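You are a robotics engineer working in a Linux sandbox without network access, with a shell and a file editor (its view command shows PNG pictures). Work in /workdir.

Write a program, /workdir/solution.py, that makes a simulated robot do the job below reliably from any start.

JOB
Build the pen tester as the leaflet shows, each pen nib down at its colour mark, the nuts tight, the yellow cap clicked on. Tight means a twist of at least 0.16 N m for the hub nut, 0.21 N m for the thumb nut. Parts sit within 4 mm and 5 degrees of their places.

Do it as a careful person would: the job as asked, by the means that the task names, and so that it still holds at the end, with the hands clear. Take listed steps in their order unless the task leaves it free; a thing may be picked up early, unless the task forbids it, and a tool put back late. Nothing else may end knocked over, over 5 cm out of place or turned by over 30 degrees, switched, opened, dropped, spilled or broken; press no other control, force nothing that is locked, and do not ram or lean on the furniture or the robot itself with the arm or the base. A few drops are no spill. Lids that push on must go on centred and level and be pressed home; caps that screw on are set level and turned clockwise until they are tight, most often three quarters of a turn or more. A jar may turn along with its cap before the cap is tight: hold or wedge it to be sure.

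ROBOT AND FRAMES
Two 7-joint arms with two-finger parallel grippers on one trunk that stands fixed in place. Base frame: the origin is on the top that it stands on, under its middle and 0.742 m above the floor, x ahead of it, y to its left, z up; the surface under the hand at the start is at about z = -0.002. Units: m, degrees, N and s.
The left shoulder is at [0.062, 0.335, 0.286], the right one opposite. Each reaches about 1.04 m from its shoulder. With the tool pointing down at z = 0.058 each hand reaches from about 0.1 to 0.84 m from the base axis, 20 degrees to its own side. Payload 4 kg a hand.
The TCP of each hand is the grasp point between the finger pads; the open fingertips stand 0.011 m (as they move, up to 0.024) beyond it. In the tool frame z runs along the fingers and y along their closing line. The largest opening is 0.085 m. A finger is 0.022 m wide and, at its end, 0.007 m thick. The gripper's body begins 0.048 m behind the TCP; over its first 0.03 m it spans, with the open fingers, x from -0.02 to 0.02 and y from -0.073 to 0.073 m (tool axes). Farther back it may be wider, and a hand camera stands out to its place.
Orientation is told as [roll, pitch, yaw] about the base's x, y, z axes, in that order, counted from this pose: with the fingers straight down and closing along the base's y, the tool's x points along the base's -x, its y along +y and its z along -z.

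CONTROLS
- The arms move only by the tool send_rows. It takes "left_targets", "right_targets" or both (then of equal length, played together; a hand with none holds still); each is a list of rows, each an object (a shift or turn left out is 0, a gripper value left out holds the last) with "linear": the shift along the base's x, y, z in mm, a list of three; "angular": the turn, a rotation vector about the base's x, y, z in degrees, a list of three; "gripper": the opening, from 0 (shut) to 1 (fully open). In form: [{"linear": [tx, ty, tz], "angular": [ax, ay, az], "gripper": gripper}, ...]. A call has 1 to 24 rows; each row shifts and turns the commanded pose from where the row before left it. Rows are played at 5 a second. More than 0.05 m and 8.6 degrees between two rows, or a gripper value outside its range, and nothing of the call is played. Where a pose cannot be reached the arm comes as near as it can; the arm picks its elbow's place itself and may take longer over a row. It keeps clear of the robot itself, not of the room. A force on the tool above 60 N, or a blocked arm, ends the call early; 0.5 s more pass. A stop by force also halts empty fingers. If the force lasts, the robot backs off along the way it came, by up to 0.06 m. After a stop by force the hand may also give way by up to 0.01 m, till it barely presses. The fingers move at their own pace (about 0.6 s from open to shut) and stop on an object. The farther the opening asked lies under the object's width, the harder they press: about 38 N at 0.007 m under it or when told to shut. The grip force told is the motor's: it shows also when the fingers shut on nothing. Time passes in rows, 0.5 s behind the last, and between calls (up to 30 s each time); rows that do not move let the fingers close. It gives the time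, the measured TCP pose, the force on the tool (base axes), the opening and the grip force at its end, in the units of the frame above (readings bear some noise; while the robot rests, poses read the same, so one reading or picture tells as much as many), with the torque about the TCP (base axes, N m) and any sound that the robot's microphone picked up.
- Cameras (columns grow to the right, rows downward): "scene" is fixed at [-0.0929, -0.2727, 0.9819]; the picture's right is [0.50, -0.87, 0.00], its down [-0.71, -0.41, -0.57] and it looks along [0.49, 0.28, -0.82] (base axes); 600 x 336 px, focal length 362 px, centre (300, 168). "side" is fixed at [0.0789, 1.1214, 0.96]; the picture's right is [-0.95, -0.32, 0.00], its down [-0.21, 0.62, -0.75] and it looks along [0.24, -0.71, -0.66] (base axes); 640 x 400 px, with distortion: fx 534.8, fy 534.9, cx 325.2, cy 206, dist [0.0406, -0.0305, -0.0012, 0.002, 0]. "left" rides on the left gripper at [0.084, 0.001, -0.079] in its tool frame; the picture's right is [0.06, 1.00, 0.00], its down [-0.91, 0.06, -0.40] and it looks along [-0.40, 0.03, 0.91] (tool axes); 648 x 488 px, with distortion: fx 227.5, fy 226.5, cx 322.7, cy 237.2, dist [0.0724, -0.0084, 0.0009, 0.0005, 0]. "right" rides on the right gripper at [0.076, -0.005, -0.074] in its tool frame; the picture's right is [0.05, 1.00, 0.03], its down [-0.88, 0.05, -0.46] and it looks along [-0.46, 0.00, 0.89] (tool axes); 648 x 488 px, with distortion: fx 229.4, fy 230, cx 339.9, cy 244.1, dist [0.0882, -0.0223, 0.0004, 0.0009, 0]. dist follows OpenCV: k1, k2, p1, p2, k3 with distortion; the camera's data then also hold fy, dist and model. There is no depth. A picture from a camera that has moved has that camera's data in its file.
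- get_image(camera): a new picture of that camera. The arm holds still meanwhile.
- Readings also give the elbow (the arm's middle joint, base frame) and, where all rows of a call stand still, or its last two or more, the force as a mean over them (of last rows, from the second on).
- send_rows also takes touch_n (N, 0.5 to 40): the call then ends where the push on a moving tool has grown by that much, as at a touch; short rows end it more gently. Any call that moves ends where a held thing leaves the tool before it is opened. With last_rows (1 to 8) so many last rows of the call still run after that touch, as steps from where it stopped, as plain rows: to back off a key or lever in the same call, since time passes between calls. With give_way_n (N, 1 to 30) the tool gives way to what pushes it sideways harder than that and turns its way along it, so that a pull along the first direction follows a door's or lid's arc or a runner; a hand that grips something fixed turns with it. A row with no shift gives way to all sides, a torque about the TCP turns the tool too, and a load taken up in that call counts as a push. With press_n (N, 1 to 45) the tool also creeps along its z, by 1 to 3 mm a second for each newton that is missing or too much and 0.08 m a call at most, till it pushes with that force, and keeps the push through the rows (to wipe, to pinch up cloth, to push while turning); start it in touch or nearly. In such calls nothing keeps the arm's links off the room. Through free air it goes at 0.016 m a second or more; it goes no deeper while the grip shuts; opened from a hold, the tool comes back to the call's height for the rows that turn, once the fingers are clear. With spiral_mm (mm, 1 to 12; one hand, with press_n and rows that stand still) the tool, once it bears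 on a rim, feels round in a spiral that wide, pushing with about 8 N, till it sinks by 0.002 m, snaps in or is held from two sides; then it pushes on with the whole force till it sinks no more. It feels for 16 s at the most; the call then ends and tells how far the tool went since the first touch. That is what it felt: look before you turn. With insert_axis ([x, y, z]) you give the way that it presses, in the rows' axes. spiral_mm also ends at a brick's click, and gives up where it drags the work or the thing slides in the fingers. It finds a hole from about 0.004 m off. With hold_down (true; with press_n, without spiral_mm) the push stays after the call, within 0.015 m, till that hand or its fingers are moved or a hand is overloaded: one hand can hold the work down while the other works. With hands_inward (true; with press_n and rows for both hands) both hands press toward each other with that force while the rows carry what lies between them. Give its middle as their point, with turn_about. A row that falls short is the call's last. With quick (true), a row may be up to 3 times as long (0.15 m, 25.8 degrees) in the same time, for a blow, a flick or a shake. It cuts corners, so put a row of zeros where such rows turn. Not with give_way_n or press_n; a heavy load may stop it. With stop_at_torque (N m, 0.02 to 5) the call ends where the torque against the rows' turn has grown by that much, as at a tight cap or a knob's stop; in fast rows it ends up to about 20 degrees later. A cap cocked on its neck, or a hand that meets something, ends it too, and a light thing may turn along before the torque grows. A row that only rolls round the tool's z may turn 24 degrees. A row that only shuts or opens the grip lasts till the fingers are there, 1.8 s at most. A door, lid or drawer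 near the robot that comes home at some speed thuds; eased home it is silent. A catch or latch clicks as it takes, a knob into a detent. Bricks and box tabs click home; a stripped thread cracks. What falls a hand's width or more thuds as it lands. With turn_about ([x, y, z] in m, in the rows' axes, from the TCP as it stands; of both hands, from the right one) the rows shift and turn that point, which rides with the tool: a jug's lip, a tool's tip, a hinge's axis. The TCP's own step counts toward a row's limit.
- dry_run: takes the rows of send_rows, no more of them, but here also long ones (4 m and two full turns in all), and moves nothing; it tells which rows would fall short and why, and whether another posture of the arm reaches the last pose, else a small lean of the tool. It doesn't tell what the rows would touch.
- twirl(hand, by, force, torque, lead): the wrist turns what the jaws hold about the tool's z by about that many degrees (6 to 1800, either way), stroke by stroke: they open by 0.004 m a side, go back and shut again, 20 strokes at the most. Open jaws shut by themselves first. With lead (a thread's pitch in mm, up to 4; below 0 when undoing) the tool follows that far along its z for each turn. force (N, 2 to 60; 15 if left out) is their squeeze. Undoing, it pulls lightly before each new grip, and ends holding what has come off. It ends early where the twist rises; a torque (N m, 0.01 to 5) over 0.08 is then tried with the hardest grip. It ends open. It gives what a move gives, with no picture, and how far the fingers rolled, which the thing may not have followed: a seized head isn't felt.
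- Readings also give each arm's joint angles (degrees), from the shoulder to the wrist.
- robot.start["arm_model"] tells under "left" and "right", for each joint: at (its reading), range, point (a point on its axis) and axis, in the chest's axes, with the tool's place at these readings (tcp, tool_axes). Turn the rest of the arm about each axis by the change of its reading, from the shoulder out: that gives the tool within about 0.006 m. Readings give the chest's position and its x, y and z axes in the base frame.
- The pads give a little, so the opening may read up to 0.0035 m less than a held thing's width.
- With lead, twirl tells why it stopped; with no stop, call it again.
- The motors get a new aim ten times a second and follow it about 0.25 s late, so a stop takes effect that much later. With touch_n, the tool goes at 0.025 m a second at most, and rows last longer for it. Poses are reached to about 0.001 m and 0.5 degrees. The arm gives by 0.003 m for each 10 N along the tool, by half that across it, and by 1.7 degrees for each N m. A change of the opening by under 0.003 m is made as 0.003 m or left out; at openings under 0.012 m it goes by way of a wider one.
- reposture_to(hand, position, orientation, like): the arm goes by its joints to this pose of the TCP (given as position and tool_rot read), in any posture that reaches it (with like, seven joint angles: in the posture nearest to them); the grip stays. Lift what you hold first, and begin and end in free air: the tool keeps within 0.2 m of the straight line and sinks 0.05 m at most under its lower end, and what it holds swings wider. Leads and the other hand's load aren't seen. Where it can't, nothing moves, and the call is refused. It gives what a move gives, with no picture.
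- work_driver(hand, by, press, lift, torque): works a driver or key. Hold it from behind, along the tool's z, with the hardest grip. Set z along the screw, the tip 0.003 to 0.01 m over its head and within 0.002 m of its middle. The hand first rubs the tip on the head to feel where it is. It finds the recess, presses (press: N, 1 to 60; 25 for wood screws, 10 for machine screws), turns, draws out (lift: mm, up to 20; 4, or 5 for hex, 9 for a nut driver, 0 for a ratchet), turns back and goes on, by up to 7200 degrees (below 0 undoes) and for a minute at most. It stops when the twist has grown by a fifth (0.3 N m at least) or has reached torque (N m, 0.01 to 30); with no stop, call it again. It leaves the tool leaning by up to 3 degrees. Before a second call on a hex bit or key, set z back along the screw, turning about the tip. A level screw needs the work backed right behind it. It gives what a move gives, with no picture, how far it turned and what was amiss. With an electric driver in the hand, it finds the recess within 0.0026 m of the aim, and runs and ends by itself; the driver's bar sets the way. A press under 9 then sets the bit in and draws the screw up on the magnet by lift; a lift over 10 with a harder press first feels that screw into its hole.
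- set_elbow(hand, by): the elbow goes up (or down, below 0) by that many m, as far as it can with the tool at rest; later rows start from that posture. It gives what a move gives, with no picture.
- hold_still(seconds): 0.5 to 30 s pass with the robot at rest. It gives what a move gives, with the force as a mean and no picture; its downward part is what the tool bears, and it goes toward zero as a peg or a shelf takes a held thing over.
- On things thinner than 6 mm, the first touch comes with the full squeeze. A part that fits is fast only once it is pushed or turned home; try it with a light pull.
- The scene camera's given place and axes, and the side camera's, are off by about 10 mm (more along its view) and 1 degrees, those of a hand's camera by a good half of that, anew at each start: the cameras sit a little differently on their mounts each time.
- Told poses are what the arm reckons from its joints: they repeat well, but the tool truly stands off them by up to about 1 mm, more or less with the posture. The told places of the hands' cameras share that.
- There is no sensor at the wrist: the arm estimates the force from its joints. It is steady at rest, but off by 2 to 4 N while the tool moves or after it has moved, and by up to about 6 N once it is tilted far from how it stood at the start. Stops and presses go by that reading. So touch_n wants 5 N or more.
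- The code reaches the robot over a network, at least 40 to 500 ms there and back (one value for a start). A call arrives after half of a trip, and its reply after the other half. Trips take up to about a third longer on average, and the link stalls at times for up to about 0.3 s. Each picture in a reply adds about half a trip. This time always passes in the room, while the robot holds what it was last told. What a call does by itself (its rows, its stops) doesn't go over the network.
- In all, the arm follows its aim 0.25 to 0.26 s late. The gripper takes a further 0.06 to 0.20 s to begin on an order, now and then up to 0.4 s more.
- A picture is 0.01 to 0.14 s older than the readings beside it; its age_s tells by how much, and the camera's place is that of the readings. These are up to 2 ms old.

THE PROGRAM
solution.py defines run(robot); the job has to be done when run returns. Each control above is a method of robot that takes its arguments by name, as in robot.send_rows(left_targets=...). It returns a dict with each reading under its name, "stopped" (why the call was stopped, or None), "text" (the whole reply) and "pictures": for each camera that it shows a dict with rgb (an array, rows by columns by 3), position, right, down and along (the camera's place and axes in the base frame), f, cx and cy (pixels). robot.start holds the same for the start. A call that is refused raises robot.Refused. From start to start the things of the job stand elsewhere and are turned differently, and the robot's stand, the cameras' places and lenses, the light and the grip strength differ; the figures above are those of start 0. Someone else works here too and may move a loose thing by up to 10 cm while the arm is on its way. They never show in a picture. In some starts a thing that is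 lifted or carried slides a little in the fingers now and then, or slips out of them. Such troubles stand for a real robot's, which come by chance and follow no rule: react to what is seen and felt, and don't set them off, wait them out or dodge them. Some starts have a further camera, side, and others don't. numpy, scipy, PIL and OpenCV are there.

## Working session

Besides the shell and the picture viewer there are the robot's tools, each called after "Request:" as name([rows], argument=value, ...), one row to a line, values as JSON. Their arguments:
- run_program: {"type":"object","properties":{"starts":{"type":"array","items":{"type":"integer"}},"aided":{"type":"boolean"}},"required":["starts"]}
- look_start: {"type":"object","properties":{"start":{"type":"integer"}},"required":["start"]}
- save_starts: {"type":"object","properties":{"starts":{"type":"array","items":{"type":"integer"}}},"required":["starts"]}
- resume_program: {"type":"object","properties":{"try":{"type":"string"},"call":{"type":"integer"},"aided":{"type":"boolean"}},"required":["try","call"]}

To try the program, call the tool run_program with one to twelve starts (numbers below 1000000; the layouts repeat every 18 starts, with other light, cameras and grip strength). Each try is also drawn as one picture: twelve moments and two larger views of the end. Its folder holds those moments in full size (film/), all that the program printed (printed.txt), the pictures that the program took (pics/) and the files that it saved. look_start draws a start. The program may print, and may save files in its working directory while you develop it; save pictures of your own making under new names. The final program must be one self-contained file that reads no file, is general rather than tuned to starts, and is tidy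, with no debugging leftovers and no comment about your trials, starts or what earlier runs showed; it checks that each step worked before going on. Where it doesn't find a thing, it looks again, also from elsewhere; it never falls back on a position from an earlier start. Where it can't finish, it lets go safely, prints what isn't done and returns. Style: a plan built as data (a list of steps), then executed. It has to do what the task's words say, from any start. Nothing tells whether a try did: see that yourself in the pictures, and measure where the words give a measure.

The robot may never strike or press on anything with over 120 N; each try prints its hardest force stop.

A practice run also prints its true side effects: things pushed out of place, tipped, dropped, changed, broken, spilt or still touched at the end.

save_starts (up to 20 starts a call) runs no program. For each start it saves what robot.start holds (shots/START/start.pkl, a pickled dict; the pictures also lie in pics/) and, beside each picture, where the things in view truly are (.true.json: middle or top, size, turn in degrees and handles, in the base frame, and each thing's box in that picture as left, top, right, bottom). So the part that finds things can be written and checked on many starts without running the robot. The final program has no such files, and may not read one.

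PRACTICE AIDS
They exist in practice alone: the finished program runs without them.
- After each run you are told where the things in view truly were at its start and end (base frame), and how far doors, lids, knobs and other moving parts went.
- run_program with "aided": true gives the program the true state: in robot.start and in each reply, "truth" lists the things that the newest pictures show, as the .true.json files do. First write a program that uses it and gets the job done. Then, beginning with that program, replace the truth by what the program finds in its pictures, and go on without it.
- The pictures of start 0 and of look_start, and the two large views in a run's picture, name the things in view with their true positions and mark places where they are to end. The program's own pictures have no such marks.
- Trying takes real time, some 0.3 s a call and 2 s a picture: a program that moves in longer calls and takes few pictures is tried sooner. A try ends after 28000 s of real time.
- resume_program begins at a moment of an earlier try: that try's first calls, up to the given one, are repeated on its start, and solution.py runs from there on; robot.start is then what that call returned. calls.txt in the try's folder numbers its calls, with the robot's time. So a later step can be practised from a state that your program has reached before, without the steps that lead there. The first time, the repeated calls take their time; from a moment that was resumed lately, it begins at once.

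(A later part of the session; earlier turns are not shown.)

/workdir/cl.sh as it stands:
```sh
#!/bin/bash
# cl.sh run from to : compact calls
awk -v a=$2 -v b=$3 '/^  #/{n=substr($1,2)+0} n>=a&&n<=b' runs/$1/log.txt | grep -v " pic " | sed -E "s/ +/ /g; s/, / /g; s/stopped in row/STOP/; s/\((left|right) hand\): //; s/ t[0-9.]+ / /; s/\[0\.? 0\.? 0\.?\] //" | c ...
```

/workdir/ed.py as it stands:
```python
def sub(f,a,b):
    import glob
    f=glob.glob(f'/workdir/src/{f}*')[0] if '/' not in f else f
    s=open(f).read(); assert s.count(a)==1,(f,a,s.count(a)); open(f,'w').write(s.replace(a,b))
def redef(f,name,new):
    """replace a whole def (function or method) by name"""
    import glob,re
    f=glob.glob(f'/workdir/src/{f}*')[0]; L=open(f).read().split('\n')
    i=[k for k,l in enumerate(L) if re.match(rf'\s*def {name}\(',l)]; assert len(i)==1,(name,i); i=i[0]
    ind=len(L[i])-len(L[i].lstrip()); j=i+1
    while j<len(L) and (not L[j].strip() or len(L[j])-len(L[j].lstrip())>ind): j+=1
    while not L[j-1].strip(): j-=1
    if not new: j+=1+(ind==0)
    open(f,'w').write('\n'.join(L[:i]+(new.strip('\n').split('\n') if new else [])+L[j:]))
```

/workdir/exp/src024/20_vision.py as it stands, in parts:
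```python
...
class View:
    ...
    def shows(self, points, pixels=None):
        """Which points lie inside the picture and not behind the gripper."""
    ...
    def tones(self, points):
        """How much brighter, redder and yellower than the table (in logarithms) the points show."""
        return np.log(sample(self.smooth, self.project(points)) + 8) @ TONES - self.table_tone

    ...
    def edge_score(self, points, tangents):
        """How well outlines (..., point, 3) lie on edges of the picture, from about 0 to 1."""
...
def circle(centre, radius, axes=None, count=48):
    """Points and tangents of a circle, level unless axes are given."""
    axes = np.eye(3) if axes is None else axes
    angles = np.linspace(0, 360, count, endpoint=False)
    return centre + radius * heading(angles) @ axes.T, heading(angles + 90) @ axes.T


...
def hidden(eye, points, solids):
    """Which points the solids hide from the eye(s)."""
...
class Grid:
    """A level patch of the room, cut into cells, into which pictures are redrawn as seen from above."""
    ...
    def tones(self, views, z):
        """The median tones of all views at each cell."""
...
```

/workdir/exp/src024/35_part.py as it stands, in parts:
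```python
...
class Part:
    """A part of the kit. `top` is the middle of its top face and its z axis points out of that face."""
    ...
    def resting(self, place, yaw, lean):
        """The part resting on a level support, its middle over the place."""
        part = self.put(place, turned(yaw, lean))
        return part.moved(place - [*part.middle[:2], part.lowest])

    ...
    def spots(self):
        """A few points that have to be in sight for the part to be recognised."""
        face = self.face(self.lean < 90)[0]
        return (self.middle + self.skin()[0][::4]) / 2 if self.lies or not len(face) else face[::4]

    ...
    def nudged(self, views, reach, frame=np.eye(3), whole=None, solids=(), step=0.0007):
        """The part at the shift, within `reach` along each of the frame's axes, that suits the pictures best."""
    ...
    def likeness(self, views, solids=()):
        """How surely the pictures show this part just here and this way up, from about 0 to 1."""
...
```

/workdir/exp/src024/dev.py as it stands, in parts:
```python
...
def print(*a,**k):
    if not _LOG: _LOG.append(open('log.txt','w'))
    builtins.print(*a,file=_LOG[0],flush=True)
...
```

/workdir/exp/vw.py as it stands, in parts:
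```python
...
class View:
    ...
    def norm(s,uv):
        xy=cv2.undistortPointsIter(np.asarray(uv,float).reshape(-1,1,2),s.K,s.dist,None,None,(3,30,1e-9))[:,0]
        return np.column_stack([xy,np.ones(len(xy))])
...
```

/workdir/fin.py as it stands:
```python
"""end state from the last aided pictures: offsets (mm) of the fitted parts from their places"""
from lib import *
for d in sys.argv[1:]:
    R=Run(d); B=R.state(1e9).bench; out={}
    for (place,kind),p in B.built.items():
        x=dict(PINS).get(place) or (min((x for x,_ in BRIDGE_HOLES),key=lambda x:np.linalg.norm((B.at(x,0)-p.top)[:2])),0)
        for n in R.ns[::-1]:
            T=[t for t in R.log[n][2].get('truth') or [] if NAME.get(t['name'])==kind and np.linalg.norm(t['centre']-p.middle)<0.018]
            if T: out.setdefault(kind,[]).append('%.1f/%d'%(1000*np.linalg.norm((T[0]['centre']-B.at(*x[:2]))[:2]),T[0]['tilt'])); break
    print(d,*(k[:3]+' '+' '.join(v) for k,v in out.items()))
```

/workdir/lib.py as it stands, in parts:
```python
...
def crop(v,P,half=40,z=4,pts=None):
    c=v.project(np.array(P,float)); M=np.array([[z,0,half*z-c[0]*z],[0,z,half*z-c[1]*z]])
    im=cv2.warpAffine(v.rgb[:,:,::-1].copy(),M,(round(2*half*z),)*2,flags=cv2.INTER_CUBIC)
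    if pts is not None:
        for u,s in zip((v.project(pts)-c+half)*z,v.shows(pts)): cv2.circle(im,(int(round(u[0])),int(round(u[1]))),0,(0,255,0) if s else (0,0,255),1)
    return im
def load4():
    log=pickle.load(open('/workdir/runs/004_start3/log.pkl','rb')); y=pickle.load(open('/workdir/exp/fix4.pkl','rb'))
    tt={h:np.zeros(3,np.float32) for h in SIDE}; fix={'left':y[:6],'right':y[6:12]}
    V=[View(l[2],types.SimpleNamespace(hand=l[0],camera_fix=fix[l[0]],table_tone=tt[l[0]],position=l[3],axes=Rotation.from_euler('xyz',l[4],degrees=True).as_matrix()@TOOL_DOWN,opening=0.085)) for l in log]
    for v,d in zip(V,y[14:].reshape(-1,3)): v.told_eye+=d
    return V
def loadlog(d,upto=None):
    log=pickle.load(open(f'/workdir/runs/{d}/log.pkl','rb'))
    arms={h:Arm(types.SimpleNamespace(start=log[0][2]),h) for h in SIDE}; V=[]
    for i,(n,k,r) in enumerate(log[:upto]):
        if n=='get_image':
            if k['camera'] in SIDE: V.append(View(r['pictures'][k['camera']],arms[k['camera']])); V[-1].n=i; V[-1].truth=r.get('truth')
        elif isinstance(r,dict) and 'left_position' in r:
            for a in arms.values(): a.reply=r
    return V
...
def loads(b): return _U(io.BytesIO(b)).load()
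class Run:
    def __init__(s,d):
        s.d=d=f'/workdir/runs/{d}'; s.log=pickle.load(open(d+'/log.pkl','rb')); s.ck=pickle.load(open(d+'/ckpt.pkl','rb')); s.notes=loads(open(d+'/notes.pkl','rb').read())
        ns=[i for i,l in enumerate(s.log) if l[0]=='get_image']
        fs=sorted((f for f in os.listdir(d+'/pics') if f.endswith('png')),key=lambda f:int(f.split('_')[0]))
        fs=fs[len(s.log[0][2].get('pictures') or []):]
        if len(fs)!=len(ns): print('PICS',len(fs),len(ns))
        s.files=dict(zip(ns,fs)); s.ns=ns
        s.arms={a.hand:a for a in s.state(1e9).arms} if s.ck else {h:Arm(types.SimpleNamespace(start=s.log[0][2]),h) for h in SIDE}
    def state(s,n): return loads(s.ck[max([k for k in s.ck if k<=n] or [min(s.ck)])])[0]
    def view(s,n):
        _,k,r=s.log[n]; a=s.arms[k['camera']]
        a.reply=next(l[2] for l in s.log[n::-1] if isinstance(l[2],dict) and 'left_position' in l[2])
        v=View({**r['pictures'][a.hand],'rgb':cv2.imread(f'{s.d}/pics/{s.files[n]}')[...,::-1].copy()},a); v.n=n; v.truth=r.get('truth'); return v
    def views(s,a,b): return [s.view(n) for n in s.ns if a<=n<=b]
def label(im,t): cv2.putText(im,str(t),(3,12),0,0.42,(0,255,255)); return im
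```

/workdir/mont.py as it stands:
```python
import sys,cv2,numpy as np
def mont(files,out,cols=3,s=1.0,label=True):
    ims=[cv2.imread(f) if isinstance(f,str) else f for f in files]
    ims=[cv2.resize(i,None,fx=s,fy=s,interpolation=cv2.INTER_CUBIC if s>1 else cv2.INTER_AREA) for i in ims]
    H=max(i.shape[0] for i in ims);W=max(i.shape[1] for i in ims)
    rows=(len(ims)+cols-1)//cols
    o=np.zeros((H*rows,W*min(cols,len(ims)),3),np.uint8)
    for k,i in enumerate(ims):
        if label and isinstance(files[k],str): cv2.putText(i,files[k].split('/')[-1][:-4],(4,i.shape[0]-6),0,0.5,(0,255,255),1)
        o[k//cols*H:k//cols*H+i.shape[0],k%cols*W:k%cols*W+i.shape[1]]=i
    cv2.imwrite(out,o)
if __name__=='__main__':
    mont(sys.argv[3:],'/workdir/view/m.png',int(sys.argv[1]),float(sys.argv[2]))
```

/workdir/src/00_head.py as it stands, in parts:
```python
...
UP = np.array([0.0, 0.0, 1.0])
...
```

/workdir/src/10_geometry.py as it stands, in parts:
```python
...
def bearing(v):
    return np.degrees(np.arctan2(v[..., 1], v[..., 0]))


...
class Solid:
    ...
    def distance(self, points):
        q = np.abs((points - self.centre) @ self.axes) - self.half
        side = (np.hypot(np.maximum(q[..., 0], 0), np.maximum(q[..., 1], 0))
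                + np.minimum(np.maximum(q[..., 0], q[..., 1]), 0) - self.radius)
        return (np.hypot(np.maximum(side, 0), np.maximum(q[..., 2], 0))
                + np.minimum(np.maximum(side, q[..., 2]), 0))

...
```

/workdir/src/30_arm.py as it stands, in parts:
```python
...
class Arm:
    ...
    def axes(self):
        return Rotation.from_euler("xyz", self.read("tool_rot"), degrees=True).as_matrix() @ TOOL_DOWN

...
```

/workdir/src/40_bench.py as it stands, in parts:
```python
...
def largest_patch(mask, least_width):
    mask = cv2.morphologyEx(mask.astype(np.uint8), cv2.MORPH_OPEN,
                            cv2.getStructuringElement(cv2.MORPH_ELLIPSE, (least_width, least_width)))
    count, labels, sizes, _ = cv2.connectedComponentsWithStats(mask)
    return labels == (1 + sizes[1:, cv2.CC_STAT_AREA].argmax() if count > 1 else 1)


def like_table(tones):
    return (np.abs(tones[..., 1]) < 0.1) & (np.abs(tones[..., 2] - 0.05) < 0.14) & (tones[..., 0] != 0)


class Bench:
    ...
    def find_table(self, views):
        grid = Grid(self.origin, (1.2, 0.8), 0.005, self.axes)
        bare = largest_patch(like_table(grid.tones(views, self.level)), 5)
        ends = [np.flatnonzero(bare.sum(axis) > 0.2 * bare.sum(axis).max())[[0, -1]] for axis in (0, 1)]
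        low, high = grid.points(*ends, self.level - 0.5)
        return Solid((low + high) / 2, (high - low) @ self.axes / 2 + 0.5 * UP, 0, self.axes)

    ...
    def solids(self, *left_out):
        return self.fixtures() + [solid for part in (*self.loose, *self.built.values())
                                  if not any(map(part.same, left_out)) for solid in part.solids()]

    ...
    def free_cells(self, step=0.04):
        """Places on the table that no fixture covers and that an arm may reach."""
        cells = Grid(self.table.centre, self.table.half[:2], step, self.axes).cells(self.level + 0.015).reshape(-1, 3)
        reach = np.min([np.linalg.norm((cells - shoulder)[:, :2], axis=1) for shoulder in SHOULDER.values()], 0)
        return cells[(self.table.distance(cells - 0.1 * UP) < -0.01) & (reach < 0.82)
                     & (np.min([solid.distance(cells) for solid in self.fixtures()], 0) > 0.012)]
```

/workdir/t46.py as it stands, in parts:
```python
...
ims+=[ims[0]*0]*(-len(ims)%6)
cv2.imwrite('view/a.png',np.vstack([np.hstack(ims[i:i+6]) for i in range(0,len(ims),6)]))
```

Request:
run_program(starts=[39,25,1,2,4,5,10,12,14], aided=true)

```text
start 39: the program ran to its end; ended at 2312 s after 1157 calls; force stops 0; side effects: none; picture: runs/026_start39/film.png
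truly, at the start (base frame, m): drive wheel middle [0.324, 0.025, 0.01], turned -153.0 degrees; thrust bearing middle [0.39, -0.021, 0.003], turned -128.0 degrees; test plate middle [0.229, 0.521, 0.009], turned 43.0 degrees; pillar middle [0.448, 0.015, 0.037], turned 69.0 degrees; pillar middle [0.288, 0.063, 0.037], turned 157.0 degrees; pen bridge middle [0.168, 0.008, 0.003], turned -94.0 degrees; guide bush middle [0.497, 0.674, 0.015], turned -78.0 degrees; test pen middle [0.458, 0.57, 0.076], turned -92.0 degrees; pen weight middle [0.163, 0.213, 0.009], turned 79.0 degrees; guide bush middle [0.306, 0.804, 0.015], turned -106.0 degrees; test pen middle [0.455, 0.511, 0.076], turned -92.0 degrees; pen weight middle [-0.002, 0.104, 0.009], turned 150.0 degrees; guide bush middle [0.306, -0.228, 0.015], turned 48.0 degrees; test pen middle [0.46, 0.629, 0.076], turned -92.0 degrees; pen weight middle [0.055, 0.6, 0.009], turned 101.0 degrees; shaft cap middle [0.476, 0.191, 0.005], turned 130.0 degrees
truly, at the end (base frame, m): drive wheel middle [0.247, 0.167, 0.048], turned -105.0 degrees; thrust bearing middle [0.328, 0.256, 0.041], turned -61.0 degrees; test plate middle [0.327, 0.256, 0.06], turned -10.0 degrees; pillar middle [0.321, 0.121, 0.075], turned 46.0 degrees; pillar middle [0.333, 0.39, 0.075], turned 174.0 degrees; pen bridge middle [0.327, 0.256, 0.121], turned -92.0 degrees; guide bush middle [0.324, 0.193, 0.12], turned -152.0 degrees; test pen middle [0.331, 0.34, 0.128], turned -99.0 degrees; pen weight middle [0.324, 0.195, 0.199], turned 36.0 degrees; guide bush middle [0.33, 0.34, 0.12], turned -124.0 degrees; test pen middle [0.328, 0.3, 0.128], turned 75.0 degrees; pen weight middle [0.328, 0.302, 0.199], turned -8.0 degrees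; guide bush middle [0.328, 0.3, 0.12], turned 121.0 degrees; test pen middle [0.324, 0.194, 0.128], turned 156.0 degrees; pen weight middle [0.332, 0.339, 0.199], turned 79.0 degrees; shaft cap middle [0.248, 0.166, 0.072], turned 148.0 degrees
#235 fit wheel at the shaft: the wheel slipped out of the fingers
#249 fit wheel at the shaft: the wheel is no longer where it was
#715 fit bush at the blue mark: the bush slipped out of the fingers
#746 fit bush at the blue mark: the bush is no longer where it was
#798 fit bush at the red mark: the bush slipped out of the fingers
#818 fit bush at the red mark: the bush slipped out of the fingers
#853 fit bush at the red mark: the bush is no longer where it was
#920 fit blue pen at the blue mark: the pen slipped out of the fingers
BUILT
real 2063 cpu 449

start 25: the program ran to its end; ended at 1591 s after 715 calls; force stops 0; side effects: none; picture: runs/026_start25/film.png
truly, at the start (base frame, m): drive wheel middle [0.468, 0.088, 0.013], turned 165.0 degrees; thrust bearing middle [0.206, -0.445, 0.005], turned -178.0 degrees; test plate middle [0.26, 0.309, 0.012], turned 93.0 degrees; pillar middle [0.516, -0.18, 0.038], turned 33.0 degrees; pillar middle [0.426, -0.202, 0.038], turned -30.0 degrees; pen bridge middle [0.095, -0.205, 0.005], turned -12.0 degrees; guide bush middle [0.461, 0.161, 0.017], turned 136.0 degrees; test pen middle [0.447, 0.354, 0.076], turned -92.0 degrees; pen weight middle [0.581, 0.382, 0.012], turned -114.0 degrees; guide bush middle [0.08, 0.509, 0.017], turned -129.0 degrees; test pen middle [0.445, 0.296, 0.076], turned -92.0 degrees; pen weight middle [0.464, -0.099, 0.012], turned 49.0 degrees; guide bush middle [0.105, 0.017, 0.017], turned -124.0 degrees;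 test pen middle [0.449, 0.411, 0.076], turned -92.0 degrees; pen weight middle [0.426, -0.454, 0.012], turned 159.0 degrees; shaft cap middle [0.402, -0.303, 0.007], turned 154.0 degrees
truly, at the end (base frame, m): drive wheel middle [0.248, -0.049, 0.049], turned 131.0 degrees; thrust bearing middle [0.324, 0.039, 0.042], turned 121.0 degrees; test plate middle [0.324, 0.039, 0.061], turned 81.0 degrees; pillar middle [0.32, -0.092, 0.075], turned -30.0 degrees; pillar middle [0.327, 0.169, 0.075], turned 41.0 degrees; pen bridge middle [0.323, 0.039, 0.12], turned -91.0 degrees; guide bush middle [0.322, -0.022, 0.119], turned 84.0 degrees; test pen middle [0.326, 0.12, 0.126], turned -113.0 degrees; pen weight middle [0.326, 0.083, 0.195], turned -116.0 degrees; guide bush middle [0.326, 0.12, 0.119], turned 60.0 degrees; test pen middle [0.325, 0.081, 0.126], turned -113.0 degrees; pen weight middle [0.321, -0.02, 0.195], turned 18.0 degrees; guide bush middle [0.325, 0.081, 0.119], turned -115.0 degrees; test pen middle [0.322, -0.022, 0.126], turned 146.0 degrees; pen weight middle [0.328, 0.12, 0.195], turned -81.0 degrees; shaft cap middle [0.248, -0.049, 0.072], turned -156.0 degrees
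#119 fit bearing at the spindle: the fingers did not get hold of the bearing
BUILT
real 1324 cpu 126

start 1: the program ran to its end; ended at 1442 s after 712 calls; force stops 0; side effects: none; picture: runs/026_start1/film.png
truly, at the start (base frame, m): drive wheel middle [0.363, 0.503, 0.01], turned -149.0 degrees; thrust bearing middle [0.307, 0.066, 0.003], turned -165.0 degrees; test plate middle [0.222, 0.506, 0.009], turned 26.0 degrees; pillar middle [0.238, -0.166, 0.034], turned -133.0 degrees; pillar middle [0.595, -0.049, 0.034], turned -169.0 degrees; pen bridge middle [0.125, 0.096, 0.003], turned -96.0 degrees; guide bush middle [0.194, 0.711, 0.014], turned 60.0 degrees; test pen middle [0.418, 0.582, 0.07], turned -88.0 degrees; pen weight middle [0.182, 0.289, 0.009], turned 97.0 degrees; guide bush middle [0.601, -0.116, 0.014], turned -75.0 degrees; test pen middle [0.419, 0.528, 0.07], turned -88.0 degrees; pen weight middle [0.249, 0.051, 0.009], turned -81.0 degrees; guide bush middle [0.466, -0.236, 0.014], turned 149.0 degrees; test pen middle [0.416, 0.636, 0.07], turned -88.0 degrees; pen weight middle [0.388, -0.073, 0.009], turned -83.0 degrees; shaft cap middle [0.119, -0.129, 0.005], turned 93.0 degrees
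truly, at the end (base frame, m): drive wheel middle [0.244, 0.175, 0.045], turned 142.0 degrees; thrust bearing middle [0.311, 0.261, 0.038], turned 175.0 degrees; test plate middle [0.311, 0.26, 0.055], turned -23.0 degrees; pillar middle [0.314, 0.137, 0.069], turned -51.0 degrees; pillar middle [0.308, 0.384, 0.069], turned -37.0 degrees; pen bridge middle [0.311, 0.261, 0.112], turned -89.0 degrees; guide bush middle [0.31, 0.3, 0.111], turned -79.0 degrees; test pen middle [0.309, 0.338, 0.117], turned -96.0 degrees; pen weight middle [0.313, 0.2, 0.183], turned 79.0 degrees; guide bush middle [0.312, 0.202, 0.111], turned -75.0 degrees; test pen middle [0.311, 0.3, 0.117], turned -159.0 degrees; pen weight middle [0.312, 0.299, 0.183], turned 60.0 degrees; guide bush middle [0.309, 0.338, 0.111], turned 109.0 degrees; test pen middle [0.312, 0.202, 0.117], turned -138.0 degrees; pen weight middle [0.309, 0.339, 0.183], turned 15.0 degrees; shaft cap middle [0.244, 0.174, 0.066], turned 124.0 degrees
#163 fit cap at the shaft: the cap is the other way round
BUILT
real 1244 cpu 91

start 2: the program ran to its end; ended at 3676 s after 1406 calls; force stops 0; side effects: none; picture: runs/026_start2/film.png
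truly, at the start (base frame, m): drive wheel middle [0.461, 0.003, 0.012], turned -7.0 degrees; thrust bearing middle [0.427, -0.138, 0.005], turned 96.0 degrees; test plate middle [0.111, 0.517, 0.011], turned -120.0 degrees; pillar middle [0.34, 0.105, 0.038], turned -3.0 degrees; pillar middle [0.44, 0.154, 0.038], turned -34.0 degrees; pen bridge middle [0.206, 0.004, 0.005], turned -98.0 degrees; guide bush middle [0.322, -0.083, 0.016], turned -111.0 degrees; test pen middle [0.468, 0.623, 0.078], turned -94.0 degrees; pen weight middle [0.178, 0.236, 0.011], turned 39.0 degrees; guide bush middle [0.572, 0.632, 0.016], turned -80.0 degrees; test pen middle [0.467, 0.563, 0.078], turned -94.0 degrees; pen weight middle [0.323, 0.554, 0.011], turned -17.0 degrees; guide bush middle [0.454, 0.842, 0.016], turned 123.0 degrees; test pen middle [0.473, 0.682, 0.078], turned -94.0 degrees; pen weight middle [0.103, -0.037, 0.011], turned 28.0 degrees; shaft cap middle [0.335, 0.044, 0.007], turned -107.0 degrees
truly, at the end (base frame, m): drive wheel middle [0.249, 0.225, 0.05], turned 49.0 degrees; thrust bearing middle [0.331, 0.312, 0.042], turned 161.0 degrees; test plate middle [0.33, 0.312, 0.062], turned -160.0 degrees; pillar middle [0.321, 0.178, 0.076], turned 3.0 degrees; pillar middle [0.341, 0.446, 0.076], turned -8.0 degrees; pen bridge middle [0.331, 0.312, 0.123], turned -94.0 degrees; guide bush middle [0.334, 0.355, 0.122], turned -106.0 degrees; test pen middle [0.468, 0.623, 0.078], turned -94.0 degrees; pen weight middle [0.178, 0.236, 0.011], turned 39.0 degrees; guide bush middle [0.326, 0.249, 0.122], turned -64.0 degrees; test pen middle [0.467, 0.563, 0.078], turned -94.0 degrees; pen weight middle [0.323, 0.554, 0.011], turned -17.0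 degrees; guide bush middle [0.454, 0.842, 0.016], turned 123.0 degrees; test pen middle [0.473, 0.682, 0.078], turned -94.0 degrees; pen weight middle [0.103, -0.037, 0.011], turned 28.0 degrees; shaft cap middle [0.248, 0.226, 0.073], turned -71.0 degrees
#571 fit bush at the green mark: the bush is no longer where it was
#1150 fit bush at the red mark: the bush was not found
#1402 fit bush at the red mark: the bush was not found
real 3220 cpu 1044

start 4: the program ran to its end; ended at 1977 s after 888 calls; force stops 0; side effects: none; picture: runs/026_start4/film.png
truly, at the start (base frame, m): drive wheel middle [0.552, 0.447, 0.009], turned 89.0 degrees; thrust bearing middle [0.558, -0.218, 0.002], turned 138.0 degrees; test plate middle [0.113, 0.174, 0.008], turned -74.0 degrees; pillar middle [0.484, -0.093, 0.033], turned 80.0 degrees; pillar middle [0.527, -0.497, 0.033], turned -168.0 degrees; pen bridge middle [0.317, -0.334, 0.002], turned -81.0 degrees; guide bush middle [0.483, -0.397, 0.013], turned 162.0 degrees; test pen middle [0.405, 0.321, 0.069], turned -79.0 degrees; pen weight middle [0.176, -0.234, 0.008], turned -138.0 degrees; guide bush middle [0.136, 0.378, 0.013], turned 45.0 degrees; test pen middle [0.415, 0.268, 0.069], turned -79.0 degrees; pen weight middle [0.659, -0.363, 0.008], turned 146.0 degrees; guide bush middle [0.543, -0.321, 0.013], turned -55.0 degrees; test pen middle [0.394, 0.373, 0.069], turned -79.0 degrees; pen weight middle [0.242, 0.27, 0.008], turned 95.0 degrees; shaft cap middle [0.45, -0.241, 0.004], turned 157.0 degrees
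truly, at the end (base frame, m): drive wheel middle [0.304, -0.11, 0.043], turned -31.0 degrees; thrust bearing middle [0.354, -0.014, 0.037], turned 139.0 degrees; test plate middle [0.354, -0.014, 0.054], turned -113.0 degrees; pillar middle [0.331, 0.105, 0.067], turned 52.0 degrees; pillar middle [0.378, -0.133, 0.067], turned -126.0 degrees; pen bridge middle [0.354, -0.014, 0.11], turned -79.0 degrees; guide bush middle [0.346, 0.024, 0.109], turned -167.0 degrees; test pen middle [0.338, 0.061, 0.115], turned -87.0 degrees; pen weight middle [0.362, -0.072, 0.18], turned -107.0 degrees; guide bush middle [0.339, 0.061, 0.109], turned 136.0 degrees; test pen middle [0.346, 0.025, 0.115], turned -104.0 degrees; pen weight middle [0.338, 0.062, 0.181], turned -173.0 degrees; guide bush middle [0.365, -0.071, 0.109], turned -43.0 degrees; test pen middle [0.364, -0.071, 0.115], turned 173.0 degrees; pen weight middle [0.346, 0.026, 0.181], turned 96.0 degrees; shaft cap middle [0.304, -0.11, 0.065], turned -153.0 degrees
#117 fit wheel at the shaft: the wheel is no longer where it was
#609 fit bush at the red mark: the bush slipped out of the fingers
#640 fit bush at the red mark: the bush is no longer where it was
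#677 fit bush at the red mark: the bush did not go down to its place
#738 fit blue pen at the blue mark: the pen slipped out of the fingers
BUILT
real 1562 cpu 169

start 5: the program ran to its end; ended at 1673 s after 763 calls; force stops 0; side effects: none; picture: runs/026_start5/film.png
truly, at the start (base frame, m): drive wheel middle [0.045, -0.098, 0.013], turned 20.0 degrees; thrust bearing middle [0.362, -0.127, 0.006], turned 1.0 degrees; test plate middle [0.244, 0.419, 0.012], turned -53.0 degrees; pillar middle [0.465, -0.176, 0.038], turned 146.0 degrees; pillar middle [0.412, -0.333, 0.038], turned -152.0 degrees; pen bridge middle [0.197, -0.263, 0.006], turned -85.0 degrees; guide bush middle [-0.001, 0.459, 0.017], turned -16.0 degrees; test pen middle [0.393, 0.415, 0.076], turned -85.0 degrees; pen weight middle [0.222, 0.554, 0.012], turned 88.0 degrees; guide bush middle [0.448, 0.029, 0.017], turned 100.0 degrees; test pen middle [0.398, 0.358, 0.076], turned -85.0 degrees; pen weight middle [0.327, -0.235, 0.012], turned 117.0 degrees; guide bush middle [0.153, 0.146, 0.017], turned -125.0 degrees; test pen middle [0.388, 0.472, 0.076], turned -85.0 degrees; pen weight middle [0.128, 0.217, 0.012], turned -48.0 degrees; shaft cap middle [0.267, -0.217, 0.008], turned -99.0 degrees
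truly, at the end (base frame, m): drive wheel middle [0.242, -0.008, 0.049], turned 5.0 degrees; thrust bearing middle [0.307, 0.088, 0.042], turned 45.0 degrees; test plate middle [0.307, 0.087, 0.061], turned -128.0 degrees; pillar middle [0.296, 0.217, 0.075], turned -179.0 degrees; pillar middle [0.318, -0.041, 0.075], turned -77.0 degrees; pen bridge middle [0.307, 0.088, 0.12], turned -85.0 degrees; guide bush middle [0.299, 0.168, 0.119], turned -170.0 degrees; test pen middle [0.299, 0.167, 0.126], turned -164.0 degrees; pen weight middle [0.297, 0.166, 0.195], turned -37.0 degrees; guide bush middle [0.312, 0.027, 0.119], turned 132.0 degrees; test pen middle [0.302, 0.128, 0.126], turned -169.0 degrees; pen weight middle [0.301, 0.128, 0.195], turned 162.0 degrees; guide bush middle [0.303, 0.128, 0.119], turned -156.0 degrees; test pen middle [0.312, 0.028, 0.126], turned 131.0 degrees; pen weight middle [0.312, 0.029, 0.195], turned -83.0 degrees; shaft cap middle [0.243, -0.007, 0.072], turned -125.0 degrees
BUILT
real 1341 cpu 88

start 10: the program ran to its end; ended at 1731 s after 768 calls; force stops 0; side effects: none; picture: runs/026_start10/film.png
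truly, at the start (base frame, m): drive wheel middle [0.184, 0.382, 0.009], turned 140.0 degrees; thrust bearing middle [0.439, -0.316, 0.002], turned 172.0 degrees; test plate middle [0.241, 0.208, 0.008], turned 117.0 degrees; pillar middle [0.398, -0.374, 0.032], turned -135.0 degrees; pillar middle [0.399, -0.281, 0.032], turned 113.0 degrees; pen bridge middle [0.134, -0.537, 0.002], turned 105.0 degrees; guide bush middle [0.259, -0.34, 0.013], turned 168.0 degrees; test pen middle [0.447, 0.225, 0.066], turned -91.0 degrees; pen weight middle [0.332, -0.444, 0.008], turned -113.0 degrees; guide bush middle [0.188, 0.004, 0.013], turned -176.0 degrees; test pen middle [0.446, 0.173, 0.066], turned -91.0 degrees; pen weight middle [0.613, 0.271, 0.008], turned -101.0 degrees; guide bush middle [0.315, 0.352, 0.013], turned -95.0 degrees; test pen middle [0.448, 0.279, 0.066], turned -91.0 degrees; pen weight middle [0.468, -0.009, 0.008], turned -117.0 degrees; shaft cap middle [0.335, -0.364, 0.004], turned -125.0 degrees
truly, at the end (base frame, m): drive wheel middle [0.258, -0.171, 0.042], turned -179.0 degrees; thrust bearing middle [0.326, -0.091, 0.035], turned -169.0 degrees; test plate middle [0.326, -0.091, 0.052], turned 116.0 degrees; pillar middle [0.323, -0.208, 0.065], turned -96.0 degrees; pillar middle [0.328, 0.026, 0.065], turned 141.0 degrees; pen bridge middle [0.326, -0.091, 0.105], turned -91.0 degrees; guide bush middle [0.327, -0.054, 0.104], turned 130.0 degrees; test pen middle [0.327, -0.018, 0.111], turned -92.0 degrees; pen weight middle [0.328, -0.054, 0.173], turned -34.0 degrees; guide bush middle [0.325, -0.147, 0.104], turned 162.0 degrees; test pen middle [0.327, -0.054, 0.111], turned -122.0 degrees; pen weight middle [0.326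, -0.018, 0.173], turned -153.0 degrees; guide bush middle [0.327, -0.018, 0.104], turned 174.0 degrees; test pen middle [0.325, -0.147, 0.111], turned 170.0 degrees; pen weight middle [0.323, -0.149, 0.173], turned -158.0 degrees; shaft cap middle [0.258, -0.17, 0.062], turned -123.0 degrees
#169 fit cap at the shaft: the cap is no longer where it was
#233 fit hub nut at the spindle: the hub nut is no longer where it was
BUILT
real 1372 cpu 107

start 12: the program ran to its end; ended at 1859 s after 780 calls; force stops 0; side effects: none; picture: runs/026_start12/film.png
truly, at the start (base frame, m): drive wheel middle [0.352, 0.566, 0.011], turned 179.0 degrees; thrust bearing middle [0.501, -0.13, 0.004], turned 2.0 degrees; test plate middle [0.268, 0.289, 0.01], turned 115.0 degrees; pillar middle [0.398, -0.288, 0.034], turned -111.0 degrees; pillar middle [0.501, -0.4, 0.034], turned -3.0 degrees; pen bridge middle [0.152, -0.01, 0.004], turned 96.0 degrees; guide bush middle [0.415, -0.144, 0.014], turned 3.0 degrees; test pen middle [0.398, 0.379, 0.068], turned -80.0 degrees; pen weight middle [0.156, -0.243, 0.01], turned -99.0 degrees; guide bush middle [0.472, 0.482, 0.014], turned 141.0 degrees; test pen middle [0.407, 0.328, 0.068], turned -80.0 degrees; pen weight middle [0.385, -0.393, 0.01], turned -42.0 degrees; guide bush middle [0.033, -0.249, 0.014], turned -158.0 degrees; test pen middle [0.389, 0.43, 0.068], turned -80.0 degrees; pen weight middle [0.19, 0.419, 0.01], turned 65.0 degrees; shaft cap middle [0.189, -0.317, 0.006], turned -47.0 degrees
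truly, at the end (base frame, m): drive wheel middle [0.288, -0.046, 0.044], turned -11.0 degrees; thrust bearing middle [0.34, 0.046, 0.037], turned 10.0 degrees; test plate middle [0.34, 0.046, 0.054], turned 95.0 degrees; pillar middle [0.319, 0.162, 0.067], turned -92.0 degrees; pillar middle [0.36, -0.071, 0.067], turned 67.0 degrees; pen bridge middle [0.34, 0.046, 0.108], turned -80.0 degrees; guide bush middle [0.349, -0.009, 0.107], turned 45.0 degrees; test pen middle [0.327, 0.118, 0.113], turned -82.0 degrees; pen weight middle [0.347, -0.009, 0.177], turned -71.0 degrees; guide bush middle [0.327, 0.118, 0.107], turned 79.0 degrees; test pen middle [0.333, 0.082, 0.113], turned -91.0 degrees; pen weight middle [0.325, 0.116, 0.177], turned 99.0 degrees; guide bush middle [0.333, 0.083, 0.107], turned -93.0 degrees; test pen middle [0.349, -0.009, 0.113], turned 161.0 degrees; pen weight middle [0.334, 0.08, 0.177], turned 85.0 degrees; shaft cap middle [0.289, -0.046, 0.064], turned -68.0 degrees
BUILT
real 1555 cpu 98

start 14: the program ran to its end; ended at 1652 s after 760 calls; force stops 0; side effects: none; picture: runs/026_start14/film.png
truly, at the start (base frame, m): drive wheel middle [0.415, 0.199, 0.009], turned -13.0 degrees; thrust bearing middle [0.474, -0.104, 0.003], turned 141.0 degrees; test plate middle [0.09, 0.163, 0.008], turned 98.0 degrees; pillar middle [0.348, -0.385, 0.033], turned -54.0 degrees; pillar middle [0.378, -0.278, 0.033], turned 104.0 degrees; pen bridge middle [0.185, -0.08, 0.003], turned -84.0 degrees; guide bush middle [0.303, 0.578, 0.013], turned 133.0 degrees; test pen middle [0.383, 0.425, 0.067], turned -82.0 degrees; pen weight middle [0.347, -0.203, 0.008], turned 108.0 degrees; guide bush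 middle [0.416, 0.134, 0.013], turned -145.0 degrees; test pen middle [0.39, 0.374, 0.067], turned -82.0 degrees; pen weight middle [0.401, -0.056, 0.008], turned 70.0 degrees; guide bush middle [0.187, -0.315, 0.013], turned 113.0 degrees; test pen middle [0.376, 0.477, 0.067], turned -82.0 degrees; pen weight middle [0.174, 0.358, 0.008], turned -144.0 degrees; shaft cap middle [0.49, -0.174, 0.005], turned -173.0 degrees
truly, at the end (base frame, m): drive wheel middle [0.256, 0.003, 0.042], turned 5.0 degrees; thrust bearing middle [0.311, 0.093, 0.036], turned 148.0 degrees; test plate middle [0.311, 0.093, 0.053], turned 46.0 degrees; pillar middle [0.328, -0.024, 0.066], turned -17.0 degrees; pillar middle [0.295, 0.211, 0.066], turned 131.0 degrees; pen bridge middle [0.311, 0.094, 0.107], turned -82.0 degrees; guide bush middle [0.3, 0.166, 0.106], turned 9.0 degrees; test pen middle [0.3, 0.166, 0.112], turned -138.0 degrees; pen weight middle [0.3, 0.165, 0.175], turned 86.0 degrees; guide bush middle [0.318, 0.038, 0.106], turned -98.0 degrees; test pen middle [0.306, 0.131, 0.112], turned -117.0 degrees; guide bush middle [0.306, 0.131, 0.106], turned 80.0 degrees; test pen middle [0.317, 0.038, 0.112], turned 145.0 degrees; pen weight middle [0.305, 0.13, 0.175], turned -176.0 degrees; shaft cap middle [0.257, 0.003, 0.063], turned -112.0 degrees; hub nut middle [0.311, 0.093, 0.071], turned 75.0 degrees
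#127 fit wheel at the shaft: the wheel is no longer where it was
#182 fit cap at the shaft: the cap is the other way round
#367 fit thumb nut at the left stud: the thumb nut slipped out of the fingers
#697 fit weight at the blue mark: the weight slipped out of the fingers
BUILT
real 1394 cpu 126
```

```bash
cd /workdir && grep -n "cand bush\|DOUBT" runs/026_start2/log.txt | cut -c1-110 | awk '/DOUBT/{c++; next} {print c, $0}' | head -30; cat > t50.py <<'E'
from lib import *
R=Run('026_start2'); b=R.state(700); B=b.bench; c=np.array([0.454,0.842,0.016])
print(B.table.centre,B.table.half,bearing(B.axes[:,0]),B.table.distance(c-0.1*UP),B.level,[round(float(s.distance(c)),3) for s in B.solids()][:18], np.linalg.norm(B.free_cells()-c,axis=1).min())
p=Part('bush',B.scale,B.origin).resting(np.array([*c[:2],B.level]),0,0); S=B.solids()
L=sorted((np.linalg.norm(c-[*R.log[n][2]['pictures'].values()][0]['position']),n) for n in R.ns); ims=[]
for d,n in L:
    v=R.view(n)
    if v.shows(c[None]).all() and len(ims)<12:
        q=p.nudged([v],(0.004,0.004,0)); print(n,round(d,2),round(q.likeness([v]),2),round(q.edge_score(v,False),2),round(v.edge_score(*circle(q.top,q.shape.top[0]*q.scale)),2),q.tones([v]).mean(0),hidden(v.eye,q.spots(),S).mean()); ims.append(label(crop(v,c,36.67,3),n))
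ims+=[ims[0]*0]*(-len(ims)%6)
cv2.imwrite('view/a.png',np.vstack([np.hstack(ims[i:i+6]) for i in range(0,len(ims),6)]))
E
python3 t50.py; python3 fin.py 026_start14 | tail -3 | cut -c1-300
```

```text
 90:   cand bush 0.71 [0.572  0.6324 0.0161] 0 True True
 93:   cand bush 0.62 [ 0.3222 -0.0836  0.016 ] 0 True True
 112:   cand bush 0.33 [0.5729 0.6313 0.0162] 0 True False
 116:   cand bush 0.31 [0.457  0.0082 0.0161] 0 True False
 118:   cand bush 0.29 [ 0.3236 -0.0832  0.0162] 0 True False
 123:   cand bush 0.25 [ 0.322  -0.0778  0.0162] 180 True False
7 209:   cand bush 0.28 [0.1675 0.5464 0.0183] 80 True True
7 210:   cand bush 0.26 [0.1701 0.5346 0.0182] 80 False False
7 211:   cand bush 0.26 [0.1784 0.5499 0.0127] 80 False False
7 212:   cand bush 0.26 [0.1717 0.5319 0.0127] 80 False False
7 213:   cand bush 0.26 [0.1671 0.5456 0.0127] 80 False False
14 1042:   cand bush 0.28 [0.5081 0.4989 0.0127] 80 True True
14 1043:   cand bush 0.27 [0.5048 0.4707 0.0127] 80 False True
14 1120:   cand bush 0.33 [0.3477 0.366  0.1475] 0 True True
14 1121:   cand bush 0.3 [0.3421 0.2721 0.1475] 0 True True
15 1128:   cand bush 0.33 [0.298  0.3786 0.0692] 80 True True
15 1129:   cand bush 0.32 [0.2968 0.3654 0.0692] 80 False False
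19 1238:   cand bush 0.27 [0.3201 0.271  0.1475] 0 True True
21 1423:   cand bush 0.25 [0.2924 0.2611 0.0692] 80 True True
23 1500:   cand bush 0.26 [0.2937 0.3788 0.0692] 80 True True
[ 0.337   0.1983 -0.5021] [0.635  0.4225 0.5   ] -94.29447678424097 0.01590417665420185 -0.0020998438204934203 [0.359, 1.486, 0.184, 0.377, 0.36, 0.541, 0.646, 0.408, 0.674, 0.29, 0.298, 0.316, 0.123, 0.099, 0.903, 0.911, 0.901, 0.941] 0.03199586391612947
1366 0.29 0.72 0.72 0.73 [ 0.3445 -0.0327 -0.132 ] 0.0
1364 0.31 0.68 0.68 0.65 [ 0.3306 -0.0356 -0.1463] 0.0
61 0.33 0.74 0.74 0.71 [ 0.3962 -0.0487 -0.1878] 0.0
668 0.34 0.69 0.69 0.65 [ 0.2097 -0.0295 -0.1134] 0.0
1105 0.35 0.49 0.49 0.52 [ 0.1661 -0.0201 -0.0743] 0.0
83 0.35 0.73 0.73 0.71 [ 0.2492 -0.0333 -0.1348] 0.0
1102 0.36 0.77 0.77 0.74 [ 0.4813 -0.048  -0.1914] 0.0
810 0.37 0.75 0.75 0.73 [ 0.2801 -0.0278 -0.122 ] 0.0
670 0.37 0.75 0.75 0.74 [ 0.3371 -0.0324 -0.1306] 0.0
815 0.38 0.72 0.72 0.71 [ 0.3561 -0.027  -0.1187] 0.0
976 0.39 0.65 0.65 0.66 [ 0.3427 -0.0343 -0.1432] 0.0
85 0.39 0.7 0.7 0.67 [ 0.3004 -0.0297 -0.1251] 0.0
026_start14 bea 0.4/0 whe 0.5/0 pla 0.4/0 cap 0.7/0 pil 0.3/0 1.1/0 bri 0.7/0 bus 0.6/0 0.1/0 1.5/0 pen 1.6/1 0.1/1 1.5/1 wei 2.9/1 1.5/1 2.2/1
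```

View /workdir/view/a.png

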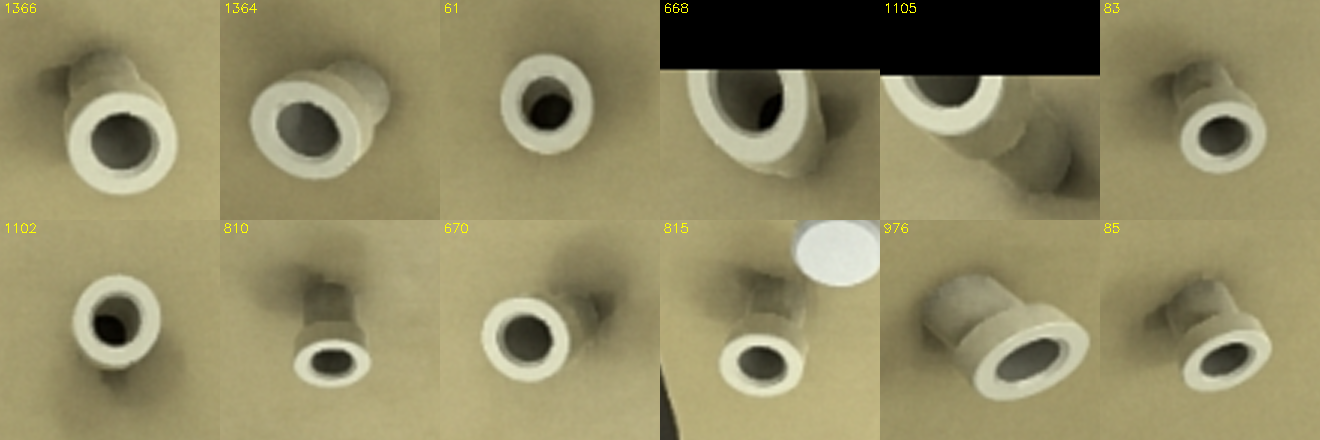

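```bash
cd /workdir && sed -n 1,48p src/40_bench.py; grep -n -A5 "^def like_table\|^def largest_patch" src/20_vision.py; cat > t51.py <<'E'
from lib import *
import collections
O=collections.defaultdict(list)
for d in sorted(glob.glob('runs/02[2-6]*')+glob.glob('runs/01[89]*')):
    ck=pickle.load(open(d+'/ckpt.pkl','rb')); B=loads(ck[max(ck)])[0].bench; c=(B.table.centre-B.origin)@B.axes; h=B.table.half
    P=np.array([(p.middle-B.origin)@B.axes for p in loads(ck[min(ck)])[0].bench.loose] or [[0,0,0]])
    O[int(d.split('start')[1])%18].append(((100*np.array([c[0]-h[0],c[0]+h[0],c[1]-h[1],c[1]+h[1]])).round().astype(int),(100*np.array([P[:,0].min(),P[:,0].max(),P[:,1].min(),P[:,1].max()])).round().astype(int)))
for k in sorted(O): print(k,'parts',O[k][-1][1],*[o[0] for o in O[k]])
R=Run('026_start2'); B=R.state(700).bench; V=[R.view(n) for n in R.ns[:14]]
grid = Grid(B.origin, (1.2, 0.8), 0.005, B.axes); ims=[]
for W in (V,R.views(0,90)):
    t=grid.tones(W,B.level); ims.append(np.hstack([np.clip(128+t*[128,400,300],0,255).astype(np.uint8),np.repeat(255*like_table(t).astype(np.uint8)[...,None],3,2)]))
cv2.imwrite('view/a.png',np.vstack(ims))
E
python3 t51.py | sed -E 's/ +/ /g'
```

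```text
# ---------------------------------------------------------------------------
# The workplace
# ---------------------------------------------------------------------------

def largest_patch(mask, least_width):
    mask = cv2.morphologyEx(mask.astype(np.uint8), cv2.MORPH_OPEN,
                            cv2.getStructuringElement(cv2.MORPH_ELLIPSE, (least_width, least_width)))
    count, labels, sizes, _ = cv2.connectedComponentsWithStats(mask)
    return labels == (1 + sizes[1:, cv2.CC_STAT_AREA].argmax() if count > 1 else 1)


def like_table(tones):
    return (np.abs(tones[..., 1]) < 0.1) & (np.abs(tones[..., 2] - 0.05) < 0.14) & (tones[..., 0] != 0)


class Bench:
    """What is known of the table, the tester's base, the leaflet and the parts."""

    def __init__(self, views):
        spots = calibrate(views)
        balance(views)
        self.find_base(views)
        self.leaflet = self.find_leaflet(views, spots)
        if (self.leaflet[0].centre - self.origin) @ self.axes[:, 1] < 0:
            self.axes = self.axes @ turned(180)
        self.table = self.find_table(views)
        self.rack, self.missing, self.loose, self.built, self.places, self.seat = [], [], [], {}, {}, None

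    def at(self, x, y, z=0.0):
        """A point given in the kit's nominal measures from the middle of the base's top."""
        return self.origin + self.axes @ [x, y, z] * self.scale

    @property
    def level(self):
        return self.origin[2] - BASE_SIZE[2] * self.scale

    def find_base(self, views):
        grid = Grid((0.35, 0), (0.5, 0.9), 0.004)
        blueness = -grid.tones(views, BASE_SIZE[2])[..., 1:].sum(-1)
        cells = grid.cells(BASE_SIZE[2])[largest_patch(blueness > 0.75 * cv2.blur(blueness, (31, 31)).max(), 17)]
        (x, y), (length, width), yaw = cv2.minAreaRect(cells[:, :2].astype(np.float32))
        scale = (length + width + 0.006) / BASE_SIZE[:2].sum()
        guess = [x, y, BASE_SIZE[2] - 0.005, yaw + 90 * (length < width), scale]
        found, quality = fit_outline(views, lambda p, eye: rectangle(p[:3], turned(p[3]), *BASE_SIZE[:2] * p[4]),
                                     guess, [0.005, 0.005, 0.005, 2, 0.02], (5, 3, 2, 1.5))
        if quality < 0.2 or abs(found[4] - 1) > 0.15:
            raise Setback("the tester's base was not found")
        self.origin, self.axes, self.scale = found[:3], turned(found[3]), found[4]
0 parts [-37 51 -23 28] [-75 74 -40 43] [-75 75 -41 44]
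1 parts [-45 50 -20 28] [-75 75 -41 44] [-75 75 -40 44] [-76 75 -41 44]
2 parts [-38 44 -27 22] [-75 75 -41 44] [-74 75 -40 44] [-74 75 -41 44] [-52 75 -41 44]
3 parts [-55 51 -32 15] [-75 75 -41 44] [-74 74 -40 43] [-76 75 -41 44] [-76 75 -41 44] [-76 75 -41 44]
4 parts [-43 51 -27 28] [-75 75 -41 44] [-75 75 -41 44] [-75 75 -41 44] [-75 75 -41 44] [-75 75 -41 44]
5 parts [-47 48 -28 20] [-75 75 -40 44] [-75 75 -41 44] [-75 75 -41 44] [-75 75 -41 44] [-75 75 -41 44]
6 parts [-46 52 -31 21] [-75 74 -40 43] [-74 75 -40 44] [-74 74 -40 43] [-74 74 -40 43] [-75 74 -40 44]
7 parts [-46 49 -26 25] [-75 75 -40 44] [-75 75 -40 44] [-75 75 -41 44] [-75 75 -41 44]
8 parts [-47 46 -26 21] [-75 75 -40 44] [-75 75 -40 44] [-75 75 -40 44] [-75 75 -40 44]
9 parts [-53 52 -20 25] [-75 75 -40 44] [-74 74 -40 44] [-74 75 -40 44]
10 parts [-47 45 -18 28] [-75 74 -40 43] [-75 75 -41 44]
11 parts [-49 48 -21 23] [-75 74 -41 44] [-75 74 -41 44] [-75 74 -41 44]
12 parts [-51 51 -35 21] [-76 75 -41 44] [-75 75 -41 44]
13 parts [-46 51 -20 23] [-75 75 -40 44] [-75 75 -41 44]
14 parts [-48 48 -21 25] [-75 75 -41 44] [-74 75 -41 44] [-74 75 -40 44] [-75 75 -41 44]
15 parts [-49 52 -20 15] [-75 75 -41 44] [-75 74 -40 44] [-75 75 -40 44]
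16 parts [-47 44 -23 26] [-75 74 -41 44] [-75 75 -41 44]
17 parts [-41 54 -27 18] [-75 75 -41 44] [-76 75 -41 44]
```

View /workdir/view/a.png

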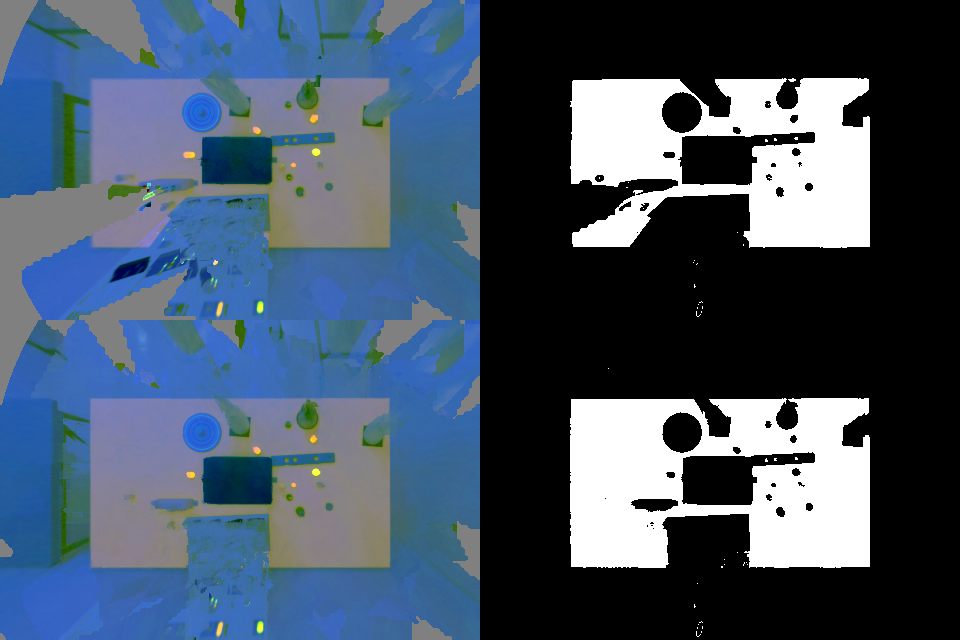

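```bash
cd /workdir && python3 - <<'E'
from ed import *
redef('40','largest_patch','''
def main_patches(mask, least_width, share=1.0):
    """The patches of the mask that have at least that share of the largest one's size."""
    mask = cv2.morphologyEx(mask.astype(np.uint8), cv2.MORPH_OPEN,
                            cv2.getStructuringElement(cv2.MORPH_ELLIPSE, (least_width, least_width)))
    _, labels, stats, _ = cv2.connectedComponentsWithStats(mask)
    sizes = stats[1:, cv2.CC_STAT_AREA]
    return np.isin(labels, 1 + np.flatnonzero(sizes >= share * sizes.max()))
''')
sub('40','[largest_patch(blueness','[main_patches(blueness')
sub('40','largest_patch(like_table(grid.tones(views, self.level)), 5)','main_patches(like_table(grid.tones(views, self.level)), 5, 0.1)')
E
cat > t52.py <<'E'
from lib import *
O=[]
for d in sorted(glob.glob('runs/02[0-6]*')+glob.glob('runs/01[6789]*')):
    try: R=Run(d[5:]); B=R.state(1e9).bench; V=[R.view(n) for n in R.ns[:14]]
    except Exception as e: continue
    T=B.find_table(V); c=(T.centre-B.origin)@B.axes; h=T.half; o=(100*np.array([c[0]-h[0],c[0]+h[0],c[1]-h[1],c[1]+h[1]])).round(); O.append(o)
    if np.abs(o-[-75,75,-41,44]).max()>2: print(d,o)
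print(len(O),np.min(O,0),np.max(O,0))
E
python3 t52.py; ./cl.sh 026_start25 112 119 170
```

```text
runs/020_start74 [-84.  75. -80.  44.]
92 [-84.  74. -80.  43.] [-74.  75. -40.  44.]
 #112 l 13 [-231.3 -180.3 -18.3] [51.6] -> [0.2086 -0.4305 0.0945] [0.3 -14.7 -100.0] F[-1.1 0.4 -2.0] M0.05 w0.0513 g0.1 q[84 69 32 31 -38 71 -146] 
 #113 l reposture_to -> [0.2091 -0.4302 0.0946] [-0.1 -15.0 -100.0] F[-1.2 0.0 -1.7] M-0.11 w0.0513 g0.0 q[77 68 1 31 -8 67 -154] 
 locate bearing [1.1 2. 0. ] 0.49
 #115 l 4 [ 1.1 2. -30. ] -> [0.2102 -0.4293 0.0666] [-0.1 -15.2 -100.0] F[-2.1 -0.6 0.6] M-0.11 w0.0513 g0.2 q[76 69 1 34 -8 63 -154] 
 locate bearing [-0.1 -0.7 0. ] 0.47
 #117 l 9 [ -1.9 -9.1 -40.7] {'touch_n': 10} -> [0.2077 -0.4376 0.0234] [-0.2 -14.9 -100.0] F[-1.3 1.0 -1.0] M0.11 w0.0513 g0.1 q[77 74 1 31 -8 62 -154] 
 #118 l 1 [55.3] -> [0.2086 -0.4375 0.0239] [0.2 -14.8 -100.1] F[-0.6 0.6 -0.7] M0.08 w0.0552 g0.0 q[77 74 2 31 -8 62 -154] 
 #119 l 5 [ 1.8 10.2 38.6] -> [0.21 -0.4266 0.0621] [0.2 -14.8 -100.1] F[-1.1 -0.3 -1.2] M-0.04 w0.0552 g0.0 q[77 69 2 35 -8 63 -154] 
fit bearing at the spindle: the fingers did not get hold of the bearing
===== Step(action='fit' part='bearing' place='spindle') try 1 call 119
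```

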